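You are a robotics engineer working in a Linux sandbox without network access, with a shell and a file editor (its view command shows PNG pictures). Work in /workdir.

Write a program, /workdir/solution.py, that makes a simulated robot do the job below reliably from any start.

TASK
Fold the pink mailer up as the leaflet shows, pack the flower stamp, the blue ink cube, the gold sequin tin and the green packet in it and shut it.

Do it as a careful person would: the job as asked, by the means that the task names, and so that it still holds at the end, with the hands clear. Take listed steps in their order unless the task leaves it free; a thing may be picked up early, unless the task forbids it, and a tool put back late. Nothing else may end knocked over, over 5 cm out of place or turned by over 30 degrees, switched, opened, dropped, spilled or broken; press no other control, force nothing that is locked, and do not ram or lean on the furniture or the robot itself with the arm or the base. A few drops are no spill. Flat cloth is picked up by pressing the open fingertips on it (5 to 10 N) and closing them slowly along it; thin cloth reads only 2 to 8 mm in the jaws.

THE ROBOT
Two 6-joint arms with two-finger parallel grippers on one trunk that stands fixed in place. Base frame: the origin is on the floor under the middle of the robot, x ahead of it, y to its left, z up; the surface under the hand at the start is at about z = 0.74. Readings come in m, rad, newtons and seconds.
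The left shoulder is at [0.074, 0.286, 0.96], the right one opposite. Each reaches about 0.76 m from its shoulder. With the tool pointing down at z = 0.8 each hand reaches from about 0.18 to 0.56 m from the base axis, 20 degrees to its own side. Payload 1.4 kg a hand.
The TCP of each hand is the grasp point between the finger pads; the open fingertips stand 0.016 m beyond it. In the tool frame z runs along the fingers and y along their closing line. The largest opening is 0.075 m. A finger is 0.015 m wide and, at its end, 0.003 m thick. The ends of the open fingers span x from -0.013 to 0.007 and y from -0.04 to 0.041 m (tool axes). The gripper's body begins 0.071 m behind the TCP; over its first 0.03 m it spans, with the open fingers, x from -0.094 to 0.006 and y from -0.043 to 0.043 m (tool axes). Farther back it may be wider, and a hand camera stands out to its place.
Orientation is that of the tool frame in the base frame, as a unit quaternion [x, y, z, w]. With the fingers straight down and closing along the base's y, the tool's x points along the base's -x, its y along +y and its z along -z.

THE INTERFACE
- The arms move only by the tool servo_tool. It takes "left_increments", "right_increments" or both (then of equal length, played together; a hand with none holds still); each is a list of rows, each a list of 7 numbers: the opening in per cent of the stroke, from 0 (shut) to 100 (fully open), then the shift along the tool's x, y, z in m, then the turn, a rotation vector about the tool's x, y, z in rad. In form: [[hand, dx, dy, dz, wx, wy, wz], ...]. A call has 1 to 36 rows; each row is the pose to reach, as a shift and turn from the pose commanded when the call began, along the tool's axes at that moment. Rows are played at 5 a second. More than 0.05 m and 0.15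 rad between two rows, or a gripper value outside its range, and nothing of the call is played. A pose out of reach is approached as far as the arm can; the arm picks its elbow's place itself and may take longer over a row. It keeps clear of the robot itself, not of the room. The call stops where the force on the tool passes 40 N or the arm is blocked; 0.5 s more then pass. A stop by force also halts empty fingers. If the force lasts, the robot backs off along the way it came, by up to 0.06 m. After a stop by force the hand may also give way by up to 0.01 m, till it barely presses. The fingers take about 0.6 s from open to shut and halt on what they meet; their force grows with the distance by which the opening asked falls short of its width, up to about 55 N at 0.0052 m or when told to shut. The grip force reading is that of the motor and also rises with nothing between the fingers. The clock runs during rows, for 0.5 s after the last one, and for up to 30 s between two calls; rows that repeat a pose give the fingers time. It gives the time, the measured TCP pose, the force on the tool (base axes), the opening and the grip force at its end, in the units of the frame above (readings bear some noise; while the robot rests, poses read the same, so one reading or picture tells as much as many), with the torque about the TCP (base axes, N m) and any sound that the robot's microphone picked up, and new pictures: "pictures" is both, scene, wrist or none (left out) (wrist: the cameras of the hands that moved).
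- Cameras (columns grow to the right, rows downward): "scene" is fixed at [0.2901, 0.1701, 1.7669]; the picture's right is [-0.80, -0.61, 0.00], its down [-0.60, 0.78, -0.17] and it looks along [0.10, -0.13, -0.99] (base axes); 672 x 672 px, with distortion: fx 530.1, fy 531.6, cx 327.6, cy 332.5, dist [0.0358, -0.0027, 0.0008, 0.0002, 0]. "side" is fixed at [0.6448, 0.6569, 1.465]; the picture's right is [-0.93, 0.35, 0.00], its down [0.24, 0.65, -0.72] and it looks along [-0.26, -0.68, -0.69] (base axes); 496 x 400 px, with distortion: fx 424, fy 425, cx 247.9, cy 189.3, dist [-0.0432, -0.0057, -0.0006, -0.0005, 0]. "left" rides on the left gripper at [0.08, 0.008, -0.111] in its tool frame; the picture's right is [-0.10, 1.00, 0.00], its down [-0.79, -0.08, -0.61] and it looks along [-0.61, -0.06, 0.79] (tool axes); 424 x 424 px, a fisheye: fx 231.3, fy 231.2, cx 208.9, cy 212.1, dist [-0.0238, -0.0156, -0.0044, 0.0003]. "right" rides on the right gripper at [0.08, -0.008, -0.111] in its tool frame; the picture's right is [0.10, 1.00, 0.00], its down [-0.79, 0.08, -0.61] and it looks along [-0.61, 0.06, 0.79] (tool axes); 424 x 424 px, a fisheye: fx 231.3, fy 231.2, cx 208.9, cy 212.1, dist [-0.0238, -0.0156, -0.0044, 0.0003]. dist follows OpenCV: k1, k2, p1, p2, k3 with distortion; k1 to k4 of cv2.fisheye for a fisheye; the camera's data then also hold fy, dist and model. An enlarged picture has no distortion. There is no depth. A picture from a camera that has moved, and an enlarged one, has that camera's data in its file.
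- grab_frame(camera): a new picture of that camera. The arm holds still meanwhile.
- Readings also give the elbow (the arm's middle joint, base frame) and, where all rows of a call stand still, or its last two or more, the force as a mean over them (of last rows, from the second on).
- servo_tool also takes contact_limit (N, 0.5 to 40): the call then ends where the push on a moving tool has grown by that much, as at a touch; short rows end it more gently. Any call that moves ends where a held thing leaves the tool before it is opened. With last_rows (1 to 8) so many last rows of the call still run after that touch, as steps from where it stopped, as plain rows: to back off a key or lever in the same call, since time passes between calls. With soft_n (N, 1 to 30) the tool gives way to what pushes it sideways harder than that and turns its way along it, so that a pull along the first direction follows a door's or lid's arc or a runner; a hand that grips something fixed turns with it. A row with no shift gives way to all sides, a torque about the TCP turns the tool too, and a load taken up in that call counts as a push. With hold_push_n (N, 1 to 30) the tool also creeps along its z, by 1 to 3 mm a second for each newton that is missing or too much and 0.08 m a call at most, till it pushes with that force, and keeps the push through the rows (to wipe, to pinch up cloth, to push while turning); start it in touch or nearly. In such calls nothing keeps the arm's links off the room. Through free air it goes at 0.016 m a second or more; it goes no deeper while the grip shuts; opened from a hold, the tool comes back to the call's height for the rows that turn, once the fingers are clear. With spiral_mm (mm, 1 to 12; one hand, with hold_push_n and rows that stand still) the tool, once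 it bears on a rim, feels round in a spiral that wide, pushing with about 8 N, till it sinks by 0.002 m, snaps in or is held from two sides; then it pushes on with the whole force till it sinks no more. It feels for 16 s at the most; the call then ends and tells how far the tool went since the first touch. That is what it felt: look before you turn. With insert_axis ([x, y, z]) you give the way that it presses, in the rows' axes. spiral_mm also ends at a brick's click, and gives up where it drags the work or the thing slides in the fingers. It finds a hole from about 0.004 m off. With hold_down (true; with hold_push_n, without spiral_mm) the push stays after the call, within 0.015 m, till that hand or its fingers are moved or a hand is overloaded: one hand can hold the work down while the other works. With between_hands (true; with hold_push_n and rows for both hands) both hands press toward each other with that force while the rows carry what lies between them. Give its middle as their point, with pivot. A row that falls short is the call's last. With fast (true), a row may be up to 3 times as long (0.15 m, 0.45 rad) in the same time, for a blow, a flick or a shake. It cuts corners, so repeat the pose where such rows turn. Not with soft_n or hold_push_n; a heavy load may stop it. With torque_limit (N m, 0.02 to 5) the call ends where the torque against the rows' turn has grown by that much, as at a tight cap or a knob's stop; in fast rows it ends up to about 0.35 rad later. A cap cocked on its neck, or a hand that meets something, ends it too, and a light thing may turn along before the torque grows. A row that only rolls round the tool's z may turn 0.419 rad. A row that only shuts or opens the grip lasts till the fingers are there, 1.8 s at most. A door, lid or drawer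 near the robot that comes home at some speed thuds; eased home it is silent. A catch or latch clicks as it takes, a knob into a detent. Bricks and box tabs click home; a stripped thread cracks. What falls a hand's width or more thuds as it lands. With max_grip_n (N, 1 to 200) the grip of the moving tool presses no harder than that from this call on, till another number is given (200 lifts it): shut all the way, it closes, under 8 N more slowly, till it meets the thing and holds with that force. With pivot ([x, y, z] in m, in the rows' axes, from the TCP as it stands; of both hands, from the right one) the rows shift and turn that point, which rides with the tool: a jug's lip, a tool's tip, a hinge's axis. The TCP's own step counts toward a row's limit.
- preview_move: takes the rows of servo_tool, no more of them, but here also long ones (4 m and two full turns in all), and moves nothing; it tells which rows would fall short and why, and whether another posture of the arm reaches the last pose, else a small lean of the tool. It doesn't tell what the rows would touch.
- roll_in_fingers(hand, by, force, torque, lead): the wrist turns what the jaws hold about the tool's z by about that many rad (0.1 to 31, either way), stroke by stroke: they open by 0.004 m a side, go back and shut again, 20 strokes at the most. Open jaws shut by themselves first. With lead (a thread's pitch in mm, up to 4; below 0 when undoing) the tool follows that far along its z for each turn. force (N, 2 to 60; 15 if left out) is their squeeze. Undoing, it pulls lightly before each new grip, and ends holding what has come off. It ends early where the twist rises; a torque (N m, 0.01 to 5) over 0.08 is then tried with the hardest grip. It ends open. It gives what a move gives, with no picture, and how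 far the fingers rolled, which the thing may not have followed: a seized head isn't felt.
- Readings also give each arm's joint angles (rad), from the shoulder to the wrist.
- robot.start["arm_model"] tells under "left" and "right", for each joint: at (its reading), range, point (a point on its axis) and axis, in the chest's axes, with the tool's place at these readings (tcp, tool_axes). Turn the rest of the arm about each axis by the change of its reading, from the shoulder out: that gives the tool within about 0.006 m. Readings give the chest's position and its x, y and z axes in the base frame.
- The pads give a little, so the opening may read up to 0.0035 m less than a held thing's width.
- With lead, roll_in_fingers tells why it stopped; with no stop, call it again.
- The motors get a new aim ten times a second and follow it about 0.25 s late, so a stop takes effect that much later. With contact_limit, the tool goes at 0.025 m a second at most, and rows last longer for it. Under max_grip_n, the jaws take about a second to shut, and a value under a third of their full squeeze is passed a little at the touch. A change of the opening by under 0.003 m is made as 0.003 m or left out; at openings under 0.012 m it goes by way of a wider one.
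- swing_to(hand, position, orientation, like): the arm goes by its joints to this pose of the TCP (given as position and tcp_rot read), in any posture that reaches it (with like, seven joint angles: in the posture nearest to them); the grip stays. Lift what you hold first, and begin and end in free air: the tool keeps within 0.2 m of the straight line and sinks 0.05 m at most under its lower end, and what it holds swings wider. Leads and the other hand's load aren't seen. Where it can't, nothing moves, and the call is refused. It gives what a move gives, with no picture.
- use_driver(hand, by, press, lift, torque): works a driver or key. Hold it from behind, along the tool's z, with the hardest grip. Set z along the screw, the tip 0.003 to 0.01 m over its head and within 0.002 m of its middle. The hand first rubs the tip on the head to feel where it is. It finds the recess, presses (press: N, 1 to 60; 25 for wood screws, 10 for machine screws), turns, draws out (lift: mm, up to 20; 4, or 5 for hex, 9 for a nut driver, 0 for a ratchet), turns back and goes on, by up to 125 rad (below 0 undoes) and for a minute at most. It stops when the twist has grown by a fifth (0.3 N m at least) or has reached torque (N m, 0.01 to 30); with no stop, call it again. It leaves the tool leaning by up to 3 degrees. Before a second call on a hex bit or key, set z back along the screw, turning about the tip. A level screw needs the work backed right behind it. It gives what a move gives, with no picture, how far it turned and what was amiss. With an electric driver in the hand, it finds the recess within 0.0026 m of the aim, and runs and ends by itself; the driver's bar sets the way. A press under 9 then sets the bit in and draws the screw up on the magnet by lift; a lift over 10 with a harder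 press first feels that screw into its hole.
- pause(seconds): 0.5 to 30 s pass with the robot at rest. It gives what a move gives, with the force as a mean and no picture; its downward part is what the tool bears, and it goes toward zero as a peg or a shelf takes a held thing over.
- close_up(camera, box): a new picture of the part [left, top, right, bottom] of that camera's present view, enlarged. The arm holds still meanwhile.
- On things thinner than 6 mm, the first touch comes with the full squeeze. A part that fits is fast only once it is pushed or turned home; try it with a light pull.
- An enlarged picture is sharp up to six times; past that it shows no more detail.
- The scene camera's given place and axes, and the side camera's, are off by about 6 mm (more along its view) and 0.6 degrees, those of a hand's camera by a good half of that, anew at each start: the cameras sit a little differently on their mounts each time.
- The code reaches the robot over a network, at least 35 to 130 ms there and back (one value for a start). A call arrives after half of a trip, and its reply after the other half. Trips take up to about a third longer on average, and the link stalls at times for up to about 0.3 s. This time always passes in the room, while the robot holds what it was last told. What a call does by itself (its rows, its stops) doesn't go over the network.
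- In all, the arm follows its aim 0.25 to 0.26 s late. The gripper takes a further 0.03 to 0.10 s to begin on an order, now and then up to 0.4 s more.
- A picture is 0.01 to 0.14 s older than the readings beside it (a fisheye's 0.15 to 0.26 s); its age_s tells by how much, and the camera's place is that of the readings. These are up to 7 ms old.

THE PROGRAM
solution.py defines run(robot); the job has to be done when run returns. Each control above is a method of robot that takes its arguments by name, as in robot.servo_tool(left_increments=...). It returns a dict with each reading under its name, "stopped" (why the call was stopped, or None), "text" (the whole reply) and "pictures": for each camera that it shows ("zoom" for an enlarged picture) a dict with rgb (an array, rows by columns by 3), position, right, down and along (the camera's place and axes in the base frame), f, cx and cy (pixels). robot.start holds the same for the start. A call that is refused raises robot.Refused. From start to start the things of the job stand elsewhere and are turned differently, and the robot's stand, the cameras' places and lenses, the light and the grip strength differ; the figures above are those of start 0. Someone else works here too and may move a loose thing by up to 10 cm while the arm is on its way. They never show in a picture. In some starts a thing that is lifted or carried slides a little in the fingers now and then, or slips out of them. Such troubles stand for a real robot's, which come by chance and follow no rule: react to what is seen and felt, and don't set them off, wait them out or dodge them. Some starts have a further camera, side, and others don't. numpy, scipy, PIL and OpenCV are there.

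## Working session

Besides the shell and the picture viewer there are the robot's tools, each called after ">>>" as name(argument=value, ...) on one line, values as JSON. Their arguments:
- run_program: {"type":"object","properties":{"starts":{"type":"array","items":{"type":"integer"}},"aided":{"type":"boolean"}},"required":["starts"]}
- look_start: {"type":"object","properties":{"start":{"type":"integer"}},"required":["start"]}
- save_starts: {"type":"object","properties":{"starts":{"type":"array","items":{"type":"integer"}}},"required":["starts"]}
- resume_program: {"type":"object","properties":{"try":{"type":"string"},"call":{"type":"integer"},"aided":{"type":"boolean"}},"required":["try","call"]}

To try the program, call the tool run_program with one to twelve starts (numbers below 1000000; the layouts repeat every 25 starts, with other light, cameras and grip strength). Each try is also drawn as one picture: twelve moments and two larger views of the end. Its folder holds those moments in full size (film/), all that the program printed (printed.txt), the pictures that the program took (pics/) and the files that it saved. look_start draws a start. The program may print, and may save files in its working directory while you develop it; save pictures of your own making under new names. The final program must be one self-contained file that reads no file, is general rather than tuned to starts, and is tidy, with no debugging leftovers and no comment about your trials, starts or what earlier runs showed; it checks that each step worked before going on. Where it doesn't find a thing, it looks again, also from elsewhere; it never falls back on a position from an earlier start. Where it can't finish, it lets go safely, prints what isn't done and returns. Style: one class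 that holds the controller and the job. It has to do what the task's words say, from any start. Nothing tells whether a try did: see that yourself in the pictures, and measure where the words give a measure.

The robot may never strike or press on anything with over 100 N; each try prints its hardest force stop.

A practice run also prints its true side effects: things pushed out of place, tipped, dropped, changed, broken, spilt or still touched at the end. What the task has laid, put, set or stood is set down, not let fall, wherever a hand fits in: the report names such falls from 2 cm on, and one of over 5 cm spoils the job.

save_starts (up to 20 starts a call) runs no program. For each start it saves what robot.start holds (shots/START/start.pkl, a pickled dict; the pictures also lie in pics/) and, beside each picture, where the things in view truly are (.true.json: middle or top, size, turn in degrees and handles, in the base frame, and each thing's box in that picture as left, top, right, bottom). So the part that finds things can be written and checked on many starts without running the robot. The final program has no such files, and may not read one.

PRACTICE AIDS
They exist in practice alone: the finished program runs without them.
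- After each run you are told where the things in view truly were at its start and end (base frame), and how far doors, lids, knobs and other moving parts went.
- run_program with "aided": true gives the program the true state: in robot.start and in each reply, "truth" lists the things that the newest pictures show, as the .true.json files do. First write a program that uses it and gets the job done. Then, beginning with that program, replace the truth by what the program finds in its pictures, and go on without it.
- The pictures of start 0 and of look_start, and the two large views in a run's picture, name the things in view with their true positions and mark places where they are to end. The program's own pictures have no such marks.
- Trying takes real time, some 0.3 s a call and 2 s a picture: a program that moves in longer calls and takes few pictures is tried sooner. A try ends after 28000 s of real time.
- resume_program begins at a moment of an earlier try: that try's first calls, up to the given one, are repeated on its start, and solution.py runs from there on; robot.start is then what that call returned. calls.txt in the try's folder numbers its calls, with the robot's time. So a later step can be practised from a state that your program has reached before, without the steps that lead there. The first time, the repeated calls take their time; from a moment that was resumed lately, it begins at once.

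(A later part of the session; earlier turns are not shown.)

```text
truly, at the start (base frame, m): pink mailer middle [0.281, 0.224, 0.741], turned -58.0 degrees; flower stamp middle [0.259, -0.343, 0.757], turned -11.0 degrees; pink mailer inside top [0.284, 0.226, 0.743], turned -58.0 degrees; blue ink cube middle [0.28, -0.273, 0.757], turned -25.0 degrees; gold sequin tin middle [0.302, -0.202, 0.757], turned -17.0 degrees; green packet middle [0.323, -0.132, 0.757], turned -13.0 degrees; pink mailer right front ear middle [0.269, 0.071, 0.741], turned to -0.0 degrees (shut 90.0, open 0.0); swap goods board middle [0.291, -0.238, 0.744], turned -17.0 degrees; pink mailer right outer wall middle [0.351, 0.114, 0.741], turned to 0.0 degrees (shut 90.0, open 0.0); pink mailer right wall top middle [0.37, 0.085, 0.741], turned to 0.0 degrees (shut 90.0, open 0.0); pink mailer right inner wall middle [0.388, 0.056, 0.741], turned to 0.0 degrees (shut 90.0, open 0.0); pink mailer front wall middle [0.203, 0.174, 0.741], turned to 0.0 degrees (shut 90.0, open 0.0); pink mailer right back ear middle [0.424, 0.17, 0.741], turned to 0.0 degrees (shut 90.0, open 0.0); pink mailer back wall middle [0.36, 0.274, 0.741], turned to -0.0 degrees (shut 90.0, open 0.0); pink mailer left front ear middle [0.138, 0.278, 0.741], turned to -0.0 degrees (shut 90.0, open 0.0); pink mailer left outer wall middle [0.211, 0.334, 0.741], turned to 0.0 degrees (shut 90.0, open 0.0)
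truly, at the end (base frame, m): pink mailer middle [0.412, 0.076, 0.741], turned -82.0 degrees; flower stamp middle [0.441, 0.117, 0.751], turned 8.0 degrees; pink mailer inside top [0.416, 0.077, 0.743], turned -82.0 degrees; blue ink cube middle [0.452, 0.049, 0.751], turned -82.0 degrees; gold sequin tin middle [0.383, 0.106, 0.751], turned -39.0 degrees; green packet middle [0.388, 0.038, 0.751], turned -82.0 degrees; pink mailer right wall top middle [0.426, -0.018, 0.805], turned to 87.9 degrees (shut 90.0, open 0.0); pink mailer left wall top middle [0.399, 0.17, 0.804], turned to 90.9 degrees (shut 90.0, open 0.0); pink mailer right outer wall middle [0.426, -0.021, 0.773], turned to 89.6 degrees (shut 90.0, open 0.0); pink mailer left outer wall middle [0.398, 0.174, 0.773], turned to 89.6 degrees (shut 90.0, open 0.0); pink mailer right front ear middle [0.392, -0.023, 0.772], turned to 89.5 degrees (shut 90.0, open 0.0); pink mailer right lid wing middle [0.425, -0.01, 0.779], turned to 89.7 degrees (shut 90.0, open 0.0); pink mailer right inner wall middle [0.425, -0.014, 0.774], turned to 91.4 degrees (shut 90.0, open 0.0); pink mailer left lid wing middle [0.401, 0.163, 0.779], turned to 89.5 degrees (shut 90.0, open 0.0); pink mailer left inner wall middle [0.399, 0.167, 0.773], turned to 88.5 degrees (shut 90.0, open 0.0); pink mailer left back ear middle [0.432, 0.175, 0.771], turned to 89.6 degrees (shut 90.0, open 0.0)
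truly, parts that move: pink mailer right front ear turns from 90 (shut) to 0 (open) degrees: -0 at the start, -62.7 to 152.1 on the way, 89.5 at the end; pink mailer right outer wall turns from 90 (shut) to 0 (open) degrees: 0 at the start, -13 to 90.4 on the way, 89.6 at the end; pink mailer right wall top turns from 90 (shut) to 0 (open) degrees: 0 at the start, -0.3 to 98.2 on the way, 87.9 at the end; pink mailer right inner wall turns from 90 (shut) to 0 (open) degrees: 0 at the start, 0 to 109.9 on the way, 91.4 at the end; pink mailer front wall turns from 90 (shut) to 0 (open) degrees: 0 at the start, 0 to 156.2 on the way, 89.7 at the end; pink mailer right back ear turns from 90 (shut) to 0 (open) degrees: 0 at the start, -70.4 to 148.1 on the way, 89.6 at the end; pink mailer back wall turns from 90 (shut) to 0 (open) degrees: -0 at the start, -0.1 to 92.2 on the way, 89.3 at the end; pink mailer left front ear turns from 90 (shut) to 0 (open) degrees: -0 at the start, -62.7 to 155.6 on the way, 89.5 at the end
ALL DONE

start 3022: the program ran to its end; ended at 826 s after 523 calls; force stops 0; side effects: none; picture: runs/121_start3022/film.png
truly, at the start (base frame, m): pink mailer middle [0.279, 0.158, 0.741], turned -56.0 degrees; flower stamp middle [0.436, -0.4, 0.757], turned -6.0 degrees; pink mailer inside top [0.282, 0.16, 0.743], turned -56.0 degrees; blue ink cube middle [0.451, -0.329, 0.757], turned -20.0 degrees; gold sequin tin middle [0.466, -0.256, 0.757], turned -12.0 degrees; green packet middle [0.481, -0.185, 0.757], turned -8.0 degrees; pink mailer right front ear middle [0.271, 0.005, 0.741], turned to -0.0 degrees (shut 90.0, open 0.0); swap goods board middle [0.458, -0.293, 0.744], turned -12.0 degrees; pink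 mailer right outer wall middle [0.352, 0.05, 0.741], turned to 0.0 degrees (shut 90.0, open 0.0); pink mailer right wall top middle [0.371, 0.021, 0.741], turned to 0.0 degrees (shut 90.0, open 0.0); pink mailer front wall middle [0.202, 0.106, 0.741], turned to 0.0 degrees (shut 90.0, open 0.0); pink mailer right inner wall middle [0.39, -0.007, 0.741], turned to 0.0 degrees (shut 90.0, open 0.0); pink mailer right back ear middle [0.423, 0.108, 0.741], turned to 0.0 degrees (shut 90.0, open 0.0); pink mailer back wall middle [0.356, 0.21, 0.741], turned to -0.0 degrees (shut 90.0, open 0.0); pink mailer left front ear middle [0.134, 0.208, 0.741], turned to -0.0 degrees (shut 90.0, open 0.0); pink mailer left outer wall middle [0.206, 0.266, 0.741], turned to 0.0 degrees (shut 90.0, open 0.0)
truly, at the end (base frame, m): pink mailer middle [0.413, 0.07, 0.741], turned -82.0 degrees; flower stamp middle [0.443, 0.109, 0.751], turned 8.0 degrees; pink mailer inside top [0.417, 0.071, 0.743], turned -82.0 degrees; blue ink cube middle [0.459, 0.043, 0.751], turned 8.0 degrees; gold sequin tin middle [0.385, 0.1, 0.751], turned -39.0 degrees; green packet middle [0.399, 0.034, 0.751], turned 9.0 degrees; pink mailer right wall top middle [0.426, -0.024, 0.805], turned to 89.6 degrees (shut 90.0, open 0.0); pink mailer left wall top middle [0.4, 0.165, 0.804], turned to 91.1 degrees (shut 90.0, open 0.0); pink mailer right outer wall middle [0.426, -0.027, 0.773], turned to 89.6 degrees (shut 90.0, open 0.0); pink mailer left outer wall middle [0.399, 0.168, 0.773], turned to 89.6 degrees (shut 90.0, open 0.0); pink mailer right front ear middle [0.392, -0.029, 0.772], turned to 89.5 degrees (shut 90.0, open 0.0); pink mailer right lid wing middle [0.425, -0.016, 0.779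], turned to 90.3 degrees (shut 90.0, open 0.0); pink mailer right inner wall middle [0.425, -0.02, 0.774], turned to 89.7 degrees (shut 90.0, open 0.0); pink mailer left inner wall middle [0.4, 0.161, 0.773], turned to 88.3 degrees (shut 90.0, open 0.0); pink mailer left lid wing middle [0.402, 0.156, 0.779], turned to 91.1 degrees (shut 90.0, open 0.0); pink mailer left back ear middle [0.433, 0.169, 0.771], turned to 89.6 degrees (shut 90.0, open 0.0)
truly, parts that move: pink mailer right front ear turns from 90 (shut) to 0 (open) degrees: -0 at the start, -68.1 to 154.4 on the way, 89.5 at the end; pink mailer right outer wall turns from 90 (shut) to 0 (open) degrees: 0 at the start, -14.3 to 90.4 on the way, 89.6 at the end; pink mailer right wall top turns from 90 (shut) to 0 (open) degrees: 0 at the start, -0.4 to 98.1 on the way, 89.6 at the end; pink mailer front wall turns from 90 (shut) to 0 (open) degrees: 0 at the start, 0 to 157.8 on the way, 89.7 at the end; pink mailer right inner wall turns from 90 (shut) to 0 (open) degrees: 0 at the start, 0 to 109.7 on the way, 89.7 at the end; pink mailer right back ear turns from 90 (shut) to 0 (open) degrees: 0 at the start, -66.2 to 145.7 on the way, 89.5 at the end; pink mailer back wall turns from 90 (shut) to 0 (open) degrees: -0 at the start, -0.1 to 92.2 on the way, 89.3 at the end; pink mailer left front ear turns from 90 (shut) to 0 (open) degrees: -0 at the start, -68.1 to 158.1 on the way, 89.5 at the end
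ALL DONE

start 3023: the program ran to its end; ended at 817 s after 514 calls; force stops 0; side effects: none; picture: runs/121_start3023/film.png
truly, at the start (base frame, m): pink mailer middle [0.345, 0.214, 0.741], turned -87.0 degrees; flower stamp middle [0.494, -0.229, 0.757], turned 104.0 degrees; pink mailer inside top [0.349, 0.214, 0.743], turned -87.0 degrees; blue ink cube middle [0.422, -0.239, 0.757], turned 90.0 degrees; gold sequin tin middle [0.348, -0.249, 0.757], turned 98.0 degrees; green packet middle [0.276, -0.259, 0.757], turned 102.0 degrees; pink mailer right front ear middle [0.26, 0.086, 0.741], turned to -0.0 degrees (shut 90.0, open 0.0); pink mailer right wall top middle [0.354, 0.049, 0.741], turned to 0.0 degrees (shut 90.0, open 0.0); pink mailer right outer wall middle [0.352, 0.084, 0.741], turned to 0.0 degrees (shut 90.0, open 0.0); pink mailer right inner wall middle [0.356, 0.015, 0.741], turned to 0.0 degrees (shut 90.0, open 0.0); pink mailer front wall middle [0.253, 0.209, 0.741], turned to 0.0 degrees (shut 90.0, open 0.0); swap goods board middle [0.385, -0.244, 0.744], turned 98.0 degrees; pink mailer right back ear middle [0.443, 0.096, 0.741], turned to 0.0 degrees (shut 90.0, open 0.0); pink mailer back wall middle [0.438, 0.219, 0.741], turned to -0.0 degrees (shut 90.0, open 0.0); pink mailer right lid wing middle [0.536, 0.113, 0.741], turned to 0.0 degrees (shut 90.0, open 0.0); pink mailer left front ear middle [0.247, 0.331, 0.741], turned to -0.0 degrees (shut 90.0, open 0.0)
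truly, at the end (base frame, m): pink mailer middle [0.422, 0.074, 0.741], turned -84.0 degrees; flower stamp middle [0.455, 0.113, 0.751], turned 96.0 degrees; pink mailer inside top [0.426, 0.075, 0.743], turned -84.0 degrees; blue ink cube middle [0.467, 0.046, 0.751], turned 97.0 degrees; gold sequin tin middle [0.392, 0.104, 0.751], turned 94.0 degrees; pink mailer right wall top middle [0.433, -0.02, 0.805], turned to 88.7 degrees (shut 90.0, open 0.0); pink mailer left wall top middle [0.411, 0.169, 0.804], turned to 91.1 degrees (shut 90.0, open 0.0); pink mailer right outer wall middle [0.433, -0.024, 0.773], turned to 89.6 degrees (shut 90.0, open 0.0); pink mailer left outer wall middle [0.411, 0.172, 0.773], turned to 89.6 degrees (shut 90.0, open 0.0); pink mailer right front ear middle [0.399, -0.024, 0.772], turned to 89.5 degrees (shut 90.0, open 0.0); pink mailer right lid wing middle [0.433, -0.013, 0.779], turned to 89.1 degrees (shut 90.0, open 0.0); pink mailer right inner wall middle [0.432, -0.017, 0.774], turned to 90.6 degrees (shut 90.0, open 0.0); pink mailer left lid wing middle [0.413, 0.161, 0.779], turned to 90.4 degrees (shut 90.0, open 0.0); pink mailer left inner wall middle [0.412, 0.165, 0.773], turned to 88.3 degrees (shut 90.0, open 0.0); pink mailer left front ear middle [0.378, 0.165, 0.772], turned to 89.5 degrees (shut 90.0, open 0.0); pink mailer right back ear middle [0.466, -0.017, 0.771], turned to 89.5 degrees (shut 90.0, open 0.0)
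truly, parts that move: pink mailer right front ear turns from 90 (shut) to 0 (open) degrees: -0 at the start, -59 to 154.5 on the way, 89.5 at the end; pink mailer right wall top turns from 90 (shut) to 0 (open) degrees: 0 at the start, -0.3 to 99.2 on the way, 88.7 at the end; pink mailer right outer wall turns from 90 (shut) to 0 (open) degrees: 0 at the start, -9.9 to 90.4 on the way, 89.6 at the end; pink mailer right inner wall turns from 90 (shut) to 0 (open) degrees: 0 at the start, 0 to 111.3 on the way, 90.6 at the end; pink mailer front wall turns from 90 (shut) to 0 (open) degrees: 0 at the start, 0 to 155 on the way, 89.7 at the end; pink mailer right back ear turns from 90 (shut) to 0 (open) degrees: 0 at the start, -68.6 to 146.4 on the way, 89.5 at the end; pink mailer back wall turns from 90 (shut) to 0 (open) degrees: -0 at the start, -0.1 to 92.2 on the way, 89.3 at the end; pink mailer right lid wing turns from 90 (shut) to 0 (open) degrees: 0 at the start, 0 to 152.6 on the way, 89.1 at the end
ALL DONE

start 3024: the program ran to its end; ended at 855 s after 561 calls; force stops 0; side effects: none; picture: runs/121_start3024/film.png
truly, at the start (base frame, m): pink mailer middle [0.32, 0.188, 0.741], turned -62.0 degrees; flower stamp middle [0.379, -0.304, 0.757], turned -47.0 degrees; pink mailer inside top [0.324, 0.189, 0.743], turned -62.0 degrees; blue ink cube middle [0.437, -0.261, 0.757], turned -61.0 degrees; gold sequin tin middle [0.497, -0.217, 0.757], turned -53.0 degrees; green packet middle [0.555, -0.173, 0.757], turned -49.0 degrees; pink mailer right front ear middle [0.296, 0.036, 0.741], turned to -0.0 degrees (shut 90.0, open 0.0); pink mailer right outer wall middle [0.381, 0.073, 0.741], turned to 0.0 degrees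 (shut 90.0, open 0.0); pink mailer right wall top middle [0.397, 0.042, 0.741], turned to 0.0 degrees (shut 90.0, open 0.0); pink mailer front wall middle [0.238, 0.144, 0.741], turned to 0.0 degrees (shut 90.0, open 0.0); pink mailer right inner wall middle [0.413, 0.011, 0.741], turned to 0.0 degrees (shut 90.0, open 0.0); swap goods board middle [0.467, -0.239, 0.744], turned -53.0 degrees; pink mailer right back ear middle [0.459, 0.122, 0.741], turned to 0.0 degrees (shut 90.0, open 0.0); pink mailer back wall middle [0.403, 0.231, 0.741], turned to -0.0 degrees (shut 90.0, open 0.0); pink mailer left front ear middle [0.182, 0.253, 0.741], turned to -0.0 degrees (shut 90.0, open 0.0); pink mailer left outer wall middle [0.26, 0.303, 0.741], turned to 0.0 degrees (shut 90.0, open 0.0)
truly, at the end (base frame, m): pink mailer middle [0.42, 0.067, 0.741], turned -85.0 degrees; flower stamp middle [0.455, 0.105, 0.751], turned -84.0 degrees; pink mailer inside top [0.424, 0.067, 0.743], turned -85.0 degrees; gold sequin tin middle [0.389, 0.098, 0.751], turned -59.0 degrees; green packet middle [0.39, 0.028, 0.751], turned -83.0 degrees; pink mailer left wall top middle [0.411, 0.162, 0.804], turned to 93.2 degrees (shut 90.0, open 0.0); pink mailer right wall top middle [0.428, -0.028, 0.805], turned to 88.1 degrees (shut 90.0, open 0.0); pink mailer left outer wall middle [0.411, 0.165, 0.773], turned to 89.6 degrees (shut 90.0, open 0.0); pink mailer right outer wall middle [0.428, -0.031, 0.773], turned to 89.6 degrees (shut 90.0, open 0.0); pink mailer left front ear middle [0.377, 0.159, 0.772], turned to 89.5 degrees (shut 90.0, open 0.0); pink mailer left inner wall middle [0.411, 0.158, 0.773], turned to 86.1 degrees (shut 90.0, open 0.0); pink mailer right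 front ear middle [0.394, -0.031, 0.772], turned to 89.5 degrees (shut 90.0, open 0.0); pink mailer left lid wing middle [0.413, 0.153, 0.779], turned to 91.9 degrees (shut 90.0, open 0.0); pink mailer right lid wing middle [0.428, -0.02, 0.779], turned to 89.1 degrees (shut 90.0, open 0.0); pink mailer right inner wall middle [0.428, -0.024, 0.774], turned to 91.2 degrees (shut 90.0, open 0.0); pink mailer left back ear middle [0.445, 0.165, 0.771], turned to 89.6 degrees (shut 90.0, open 0.0)
truly, parts that move: pink mailer right front ear turns from 90 (shut) to 0 (open) degrees: -0 at the start, -62.7 to 154.6 on the way, 89.5 at the end; pink mailer right outer wall turns from 90 (shut) to 0 (open) degrees: 0 at the start, -13 to 90.4 on the way, 89.6 at the end; pink mailer right wall top turns from 90 (shut) to 0 (open) degrees: 0 at the start, -0.3 to 98.2 on the way, 88.1 at the end; pink mailer front wall turns from 90 (shut) to 0 (open) degrees: 0 at the start, 0 to 156.2 on the way, 89.4 at the end; pink mailer right inner wall turns from 90 (shut) to 0 (open) degrees: 0 at the start, 0 to 109.5 on the way, 91.2 at the end; pink mailer right back ear turns from 90 (shut) to 0 (open) degrees: 0 at the start, -72.7 to 146.4 on the way, 89.5 at the end; pink mailer back wall turns from 90 (shut) to 0 (open) degrees: -0 at the start, -0.1 to 92.2 on the way, 89.3 at the end; pink mailer left front ear turns from 90 (shut) to 0 (open) degrees: -0 at the start, -62.7 to 161 on the way, 89.5 at the end
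Trouble with packing the green packet: the right hand does not hold the good.
ALL DONE
```

```bash
cd /workdir; awk '/^== 8/,0' runs/121_start3002/log.txt | grep -v "^  File\|^    \S" | cut -c1-200 | sed -n '12,50p'; grep "^==" runs/121_start3002/log.txt | tail -2
```

```text
#247 t=414.4 roll_side l tip=[-4.7 82.2 29.1] err=[ 3.3 -2.1  2.5] rot=1.2 F=[-0.9  0.7  3.1] gap=31.6 G=1 q=[  7  19 134   0  93  15]
#248 t=415.6 squeeze_side l tip=[-4.  87.9 25.1] err=[ 4.1 -7.9  3. ] rot=2.3 F=[ 0.5 -1.3  2. ] gap=28.5 G=0 q=[  7  19 134  -1  95  14]
#249 t=417.8 squeeze_side l tip=[-8.9 96.9 38.5] err=[-0.9  3.1 -1.5] rot=0.8 F=[ 1.  -2.3 -4.3] gap=8.7 G=58 q=[  7  17 133   4  97  14]
#250 t=419.1 draw_down l tip=[-9.2 96.  38.7] err=[-1.2  2.2  0.2] rot=0.7 F=[-0.9  0.4 -3.7] gap=9.0 G=15 q=[  7  17 133   4  97  14]
#251 t=420.1 draw_down l tip=[-9.7 97.1 36.7] err=[-1.7  3.3  1.2] rot=0.9 F=[ 0.7  0.2 -1.2] gap=9.0 G=14 q=[  7  17 133   4  97  14]
#252 t=421.1 draw_down l tip=[-8.8 96.3 34.3] err=[-0.8  2.5  1.7] rot=0.9 F=[-0.2  0.3 -0.3] gap=9.0 G=14 q=[  7  18 133   3  97  14]
#253 t=422.1 draw_down l tip=[-9.2 96.3 31. ] err=[-1.2  2.5  1.5] rot=0.9 F=[-0.2  0.   1.9] gap=9.0 G=14 q=[  7  18 133   3  97  14]
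#254 t=423.1 draw_down l tip=[-6.9 96.8 29.1] err=[1.1 3.  2.6] rot=0.7 F=[1.  0.9 3. ] gap=9.0 G=14 q=[  7  19 133   2  97  14]
#255 t=424.1 draw_down l tip=[-7.9 95.7 27. ] err=[0.1 1.9 3.5] rot=0.7 F=[-2.1  1.3 10.8] gap=9.0 G=15 q=[  7  19 134   1  97  14]
   heard 256 click, click
#256 t=425.1 draw_down l tip=[-7.5 95.6 26.3] err=[0.5 1.8 5.8] rot=0.7 F=[-4.1  1.2 16.2] gap=9.3 G=15 q=[  7  19 134   1  97  14]
#257 t=426.1 draw_down l tip=[-7.3 96.1 27.1] err=[0.7 2.3 0.8] rot=0.6 F=[ 0.8 -0.3  3.4] gap=9.3 G=15 q=[  7  19 134   1  97  14]
#258 t=427.3 draw_down l tip=[-8.8 96.6 20.2] err=[-0.7  0.5  0.2] rot=0.6 F=[-0.3 -1.4 -0.2] gap=30.1 G=0 q=[  7  20 134   0  97  14]
#259 t=428.7 draw_down l tip=[-9.7 96.5 98.8] err=[-1.7  0.4 -1.2] rot=0.5 F=[ 0.6 -0.1 -0.8] gap=30.1 G=0 q=[  7   8 127  19  97  14]
#260 t=432.4 press_top l tip=[ -4.9  92.6 101.3] err=[0. 0. 0.] rot=0.0 F=[-1.3  0.4 -0.1] gap=4.7 G=0 q=[ 12  18 112  40  92 -54]
^^^^^^^^^^^^^^^^^^^^^^^^^^^^^^^^^^^^^^^^^^^^^^^^^^^^^^^^^^^^^^^^^^^^^^^^^^^^^^^^^^^^^^^^^^^^^^^^^^
         ~~~~~~~~~~~~~^^^^^^^^^^^^^
              {} if grip is None else {"max_grip_n": grip})
              ^^^^^^^^^^^^^^^^^^^^^^^^^^^^^^^^^^^^^^^^^^^^^
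RuntimeError: a pose was out of reach

#261 t=434.0 release l tip=[ -4.5  92.1 101.3] err=[ 0.4 -0.5  0. ] rot=0.1 F=[ 0.2 -0.4  1.1] gap=31.9 G=0 q=[ 12  18 112  40  92 -54]
#262 t=435.0 withdraw l tip=[ -7.4  93.  121. ] err=[0. 0. 0.] rot=0.0 F=[-0.2  0.1  0.4] gap=31.9 G=0 q=[ 12  15 111  44  92 -54]
#263 t=436.0 rise l tip=[ -6.   92.9 122.6] err=[ 1.4 -0.1  1.7] rot=0.2 F=[-1.1  0.4 -0.2] gap=31.9 G=0 q=[ 12  15 110  44  92 -54]
#264 t=437.5 rest l tip=[-11.8 200.5 130.2] err=[0.3 0.6 0.2] rot=0.3 F=[-1.8 -0.6  0.3] gap=74.7 G=0 q=[ -21   21  101   65   64 -105]
#266 t=439.9 release r tip=[-15.1 -99.6  24. ] err=[-5.3 -6.8 -4.2] rot=1.6 F=[0.5 0.2 0.4] gap=31.9 G=0 q=[ 51  54  70  36 108  41]
#267 t=441.1 withdraw r tip=[-36.2 -99.2  64.3] err=[-6.4 -6.1 -9.7] rot=2.7 F=[ 0.6  0.8 -0.5] gap=31.9 G=0 q=[ 53  48  71  43 108  42]
#268 t=442.2 rise r tip=[ -35.7 -100.6  105.6] err=[-5.9 -7.5 -9.4] rot=2.7 F=[-1.1 -0.8 -1. ] gap=31.9 G=0 q=[ 53  46  65  51 108  42]
#269 t=445.2 rest r tip=[ -12.7 -206.1  128.3] err=[-4.7 -6.  -1.7] rot=2.5 F=[-1.6 -0.4  0.2] gap=75.0 G=0 q=[ 33  32  85  47  66 -63]
  look15 #274 share=0.86 box=[401.1 182.5   4.3]  LO=90 LT=70 LI=37
     all front=92 back=89 lid=-23 LFE=100 LBE=92 LO=90 LT=70 LI=37 LW=2 RFE=90 RBE=90 RO=89 RT=90 RI=90 6.7s
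#275 t=453.4 hold_side r tip=[ -6.6 -94.3  31. ] err=[1.4 0.5 1. ] rot=0.1 F=[0.8 0.9 1.3] gap=31.9 G=0 q=[ 52  54  69  36 109  41]
#276 t=455.9 pinch r tip=[ -7.9 -94.3  29.8] err=[ 0.1  0.5 -0.2] rot=0.2 F=[0.3 1.1 0.6] gap=9.0 G=28 q=[ 52  54  70  36 109  41]
#277 t=456.9 hold_side r tip=[ -8.5 -94.7  28.3] err=[-0.5  0.1 -1.7] rot=0.2 F=[1.9 2.  5. ] gap=9.0 G=27 q=[ 52  54  70  35 109  41]
  look16 #281 share=0.85 box=[401.1 181.9   4.3]  back=89
     all front=91 back=89 lid=-23 LFE=100 LBE=93 LO=89 LT=75 LI=37 RFE=90 RBE=90 RO=90 RT=90 RI=90 7.6s
#282 t=463.5 roll_side l tip=[-8.7 80.8 75.1] err=[-0.7 -2.2  1.8] rot=0.2 F=[-1.   0.1  1. ] gap=74.7 G=0 q=[-11  21 123  20  56   5]
#283 t=464.7 roll_side l tip=[-8.3 80.5 81.1] err=[-0.3  0.   0.2] rot=0.2 F=[-1.4 -0.1  0.9] gap=74.7 G=0 q=[-16  26 121  22  43   2]
#284 t=468.3 roll_side l tip=[-8.9 84.7 27.5] err=[-0.9  0.4  1. ] rot=0.3 F=[ 0.8 -0.5  1.1] gap=32.9 G=0 q=[  6  18 135   0  93  14]
== 7 the right wall @186 t=314.3 real=747
== 8 the left wall @234 t=386.1 real=914
```

```bash
cd /workdir; awk '/^== 7/,0' runs/121_start3003/log.txt | grep -v "^  File\|^    \S" | sed 's/ q=.*//' | cut -c1-150 | head -48; grep "^==" runs/121_start3003/log.txt | tail -1
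```

```text
== 7 the right wall @186 t=309.3 real=740
#187 t=313.8 hold_front l tip=[-58.5  55.4  32. ] err=[ 1.3  0.4 -0. ] rot=0.1 F=[-0.5  0.2  0.3] gap=40.0 G=0
#188 t=317.0 pinch l tip=[-60.8  55.4  31.8] err=[ 0.7  0.4 -0.2] rot=0.1 F=[ 0.2 -0.2  0.6] gap=2.5 G=29
#189 t=318.0 hold_front l tip=[-62.8  55.7  30.8] err=[-1.3  0.7 -1.2] rot=0.2 F=[ 0.7 -0.1  2.8] gap=2.5 G=29
  look12 #193 share=0.87 box=[411.2 192.1   3.2]  back=68
     all front=93 back=68 lid=-26 LFE=101 LBE=97 LW=4 RFE=93 RBE=64 6.7s
#194 t=324.1 right_back r tip=[ 107.1 -167.2   44.3] err=[-0.4  0.8  1.1] rot=0.4 F=[-0.3  0.3  1.3] gap=0.0 G=42
#195 t=325.8 right_back r tip=[107.4 -83.5  44.3] err=[-0.  -0.5  1.1] rot=0.6 F=[-2.1 -1.4  0.6] gap=0.0 G=42
#196 t=328.0 right_back r tip=[ 58.8 -83.9  41.1] err=[-1.4 -0.9 -0.5] rot=0.5 F=[ 3.5 -0.5  0.6] gap=0.0 G=42
#197 t=329.6 right_back r tip=[  86.  -168.3   42.7] err=[ 1.3 -0.3 -1.4] rot=0.4 F=[ 2.1  1.2 -1.1] gap=0.0 G=42
#198 t=332.2 roll_side r tip=[  -8.4 -250.3   12.3] err=[-0.4 -0.3  0.3] rot=0.4 F=[-0.3 -0.2  1.4] gap=0.0 G=43
#199 t=333.1 roll_side l tip=[-60.3  60.9  36.7] err=[ 1.2  1.7 -0.4] rot=0.7 F=[ 0.6  0.3 -0.7] gap=2.5 G=28
#200 t=334.5 roll_side r tip=[  -7.7 -214.     9.8] err=[0.3 0.  0.8] rot=0.3 F=[-1.2 -0.2 -0. ] gap=0.0 G=43
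#201 t=336.3 roll_side l tip=[-63.1  56.2  30.9] err=[-1.6  1.2 -1.1] rot=0.3 F=[ 0.7 -0.4  5.6] gap=2.5 G=29
#202 t=342.4 roll_side r tip=[ -5.8 -80.   86.3] err=[2.2 4.4 4.9] rot=1.3 F=[-1.2 -1.3  1.2] gap=60.5 G=0
#203 t=345.2 roll_side r tip=[ -5.3 -80.3  31.3] err=[2.7 4.  4.7] rot=1.1 F=[-1.5 -1.   3.2] gap=33.1 G=1
#204 t=346.4 squeeze_side r tip=[ -3.4 -85.7  27. ] err=[ 4.6 10.1  4.9] rot=2.7 F=[0.5 0.9 2.5] gap=30.6 G=0
#205 t=348.6 squeeze_side r tip=[ -9.6 -96.3  36.9] err=[-1.6 -2.5 -3.1] rot=0.9 F=[-0.3 -1.  -2.9] gap=8.6 G=28
#206 t=349.9 draw_down r tip=[ -9.1 -96.4  36.3] err=[-1.1 -2.6 -0.6] rot=0.8 F=[ 1.7  1.9 -1.1] gap=8.6 G=28
#207 t=350.9 draw_down r tip=[ -9.  -96.3  35.4] err=[-1.  -2.4  1.5] rot=0.8 F=[-0.7 -1.7 -0.6] gap=8.6 G=27
#208 t=351.9 draw_down r tip=[ -8.7 -95.4  33. ] err=[-0.7 -1.6  2.1] rot=0.6 F=[0.4 0.3 0.5] gap=8.6 G=28
#209 t=352.8 draw_down r tip=[ -8.6 -94.3  30.8] err=[-0.5 -0.5  2.8] rot=0.5 F=[-0.3 -0.9  1.3] gap=8.6 G=28
#210 t=353.8 draw_down r tip=[ -8.5 -94.8  29.2] err=[-0.5 -1.   4.2] rot=0.5 F=[-0.1 -0.2  6.7] gap=8.6 G=28
#211 t=354.8 draw_down r tip=[ -8.6 -95.   28.7] err=[-0.6 -1.1  6.8] rot=0.5 F=[-0.8 -1.6  9.7] gap=8.6 G=28
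#212 t=355.7 draw_down r tip=[ -8.7 -95.4  28.2] err=[-0.7 -1.6  9.3] rot=0.6 F=[-2.  -0.9 14.5] gap=8.6 G=28
#213 t=356.7 draw_down r tip=[ -7.8 -96.1  27.3] err=[ 0.2 -2.3 11.4] rot=0.8 F=[-2.2 -1.7 18.4] gap=8.6 G=28
#214 t=357.7 draw_down r tip=[ -7.8 -96.6  26.4] err=[ 0.2 -2.8 13.5] rot=0.8 F=[-4.3 -2.4 21.5] gap=8.6 G=28
#215 t=358.6 draw_down r tip=[ -6.6 -96.   29.8] err=[ 1.4 -2.2  3.4] rot=0.7 F=[-2.6 -1.9  3.9] gap=8.6 G=28
#216 t=359.8 draw_down r tip=[ -6.8 -93.8  20.7] err=[1.3 2.3 0.6] rot=0.5 F=[0.2 0.9 0.4] gap=29.9 G=0
#217 t=361.2 draw_down r tip=[ -9.1 -94.8  98.8] err=[-1.1  1.2 -1.2] rot=0.3 F=[-0.1 -0.6 -1.3] gap=29.5 G=0
#218 t=365.0 press_top r tip=[ -4.7 -93.8  75.1] err=[-0.7 -0.8 -0.9] rot=0.4 F=[ 1.3  1.1 -0.1] gap=0.0 G=42
#219 t=365.9 press_top r tip=[ -3.6 -92.7  70.4] err=[0.5 0.3 2.4] rot=0.6 F=[2.1 2.  2. ] gap=0.0 G=43
#220 t=366.9 press_top r tip=[ -3.6 -92.9  69.4] err=[0.4 0.1 4.4] rot=0.3 F=[0.3 0.7 3. ] gap=0.0 G=42
#221 t=367.9 press_top r tip=[ -2.7 -92.7  68.2] err=[1.3 0.3 6.2] rot=0.9 F=[-2.8 -1.   5.3] gap=0.0 G=43
#222 t=368.8 press_top r tip=[ -2.8 -91.6  67.3] err=[1.2 1.4 8.3] rot=1.3 F=[-2.1  2.7 10.1] gap=0.0 G=43
#223 t=369.8 press_top r tip=[ -2.6 -92.   65.5] err=[1.4 1.  9.5] rot=1.4 F=[-2.2  2.  10.8] gap=0.0 G=42
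#224 t=370.8 press_top r tip=[ -2.5 -91.1  65.6] err=[ 1.5  1.8 12.6] rot=1.7 F=[-3.4  2.2 14.7] gap=0.0 G=42
#225 t=371.7 press_top r tip=[ -2.8 -91.2  64.3] err=[ 1.2  1.8 14.3] rot=1.9 F=[-5.4  2.5 16.6] gap=0.0 G=42
#226 t=372.7 press_top r tip=[ -2.5 -91.4  63.7] err=[ 1.5  1.6 16.7] rot=2.0 F=[-5.6  0.2 18.6] gap=0.0 G=42
#227 t=373.6 press_top r tip=[ -2.2 -92.3  62.2] err=[ 1.8  0.6 18.2] rot=2.4 F=[-7.6  1.8 21.4] gap=0.0 G=42
#228 t=374.8 press_top r tip=[ -3.7 -92.5  99.7] err=[ 0.3  0.5 -0.2] rot=0.6 F=[ 1.5  2.3 -0.7] gap=0.0 G=42
Traceback (most recent call last):
RuntimeError: the right wall's tabs did not click

#229 t=376.4 release r tip=[ -4.  -92.  100.8] err=[-0.   1.   0.8] rot=0.2 F=[-1.3 -0.9 -0.2] gap=32.0 G=0
#230 t=377.5 withdraw r tip=[-21.9 -91.9 146.1] err=[-0.8  1.1 -0.9] rot=0.3 F=[-1.9 -2.5 -0.1] gap=32.0 G=0
#231 t=378.5 rise r tip=[-21.7 -91.6 146.6] err=[-0.5  1.5 -0.4] rot=0.3 F=[ 0.  -1.6 -0.6] gap=32.0 G=0
#232 t=380.1 rest r tip=[  -3.8 -199.4  129.4] err=[-0.1  0.8 -0.6] rot=0.1 F=[ 2.3 -0.  -0.2] gap=74.9 G=0
== 7 the right wall @186 t=309.3 real=740
```

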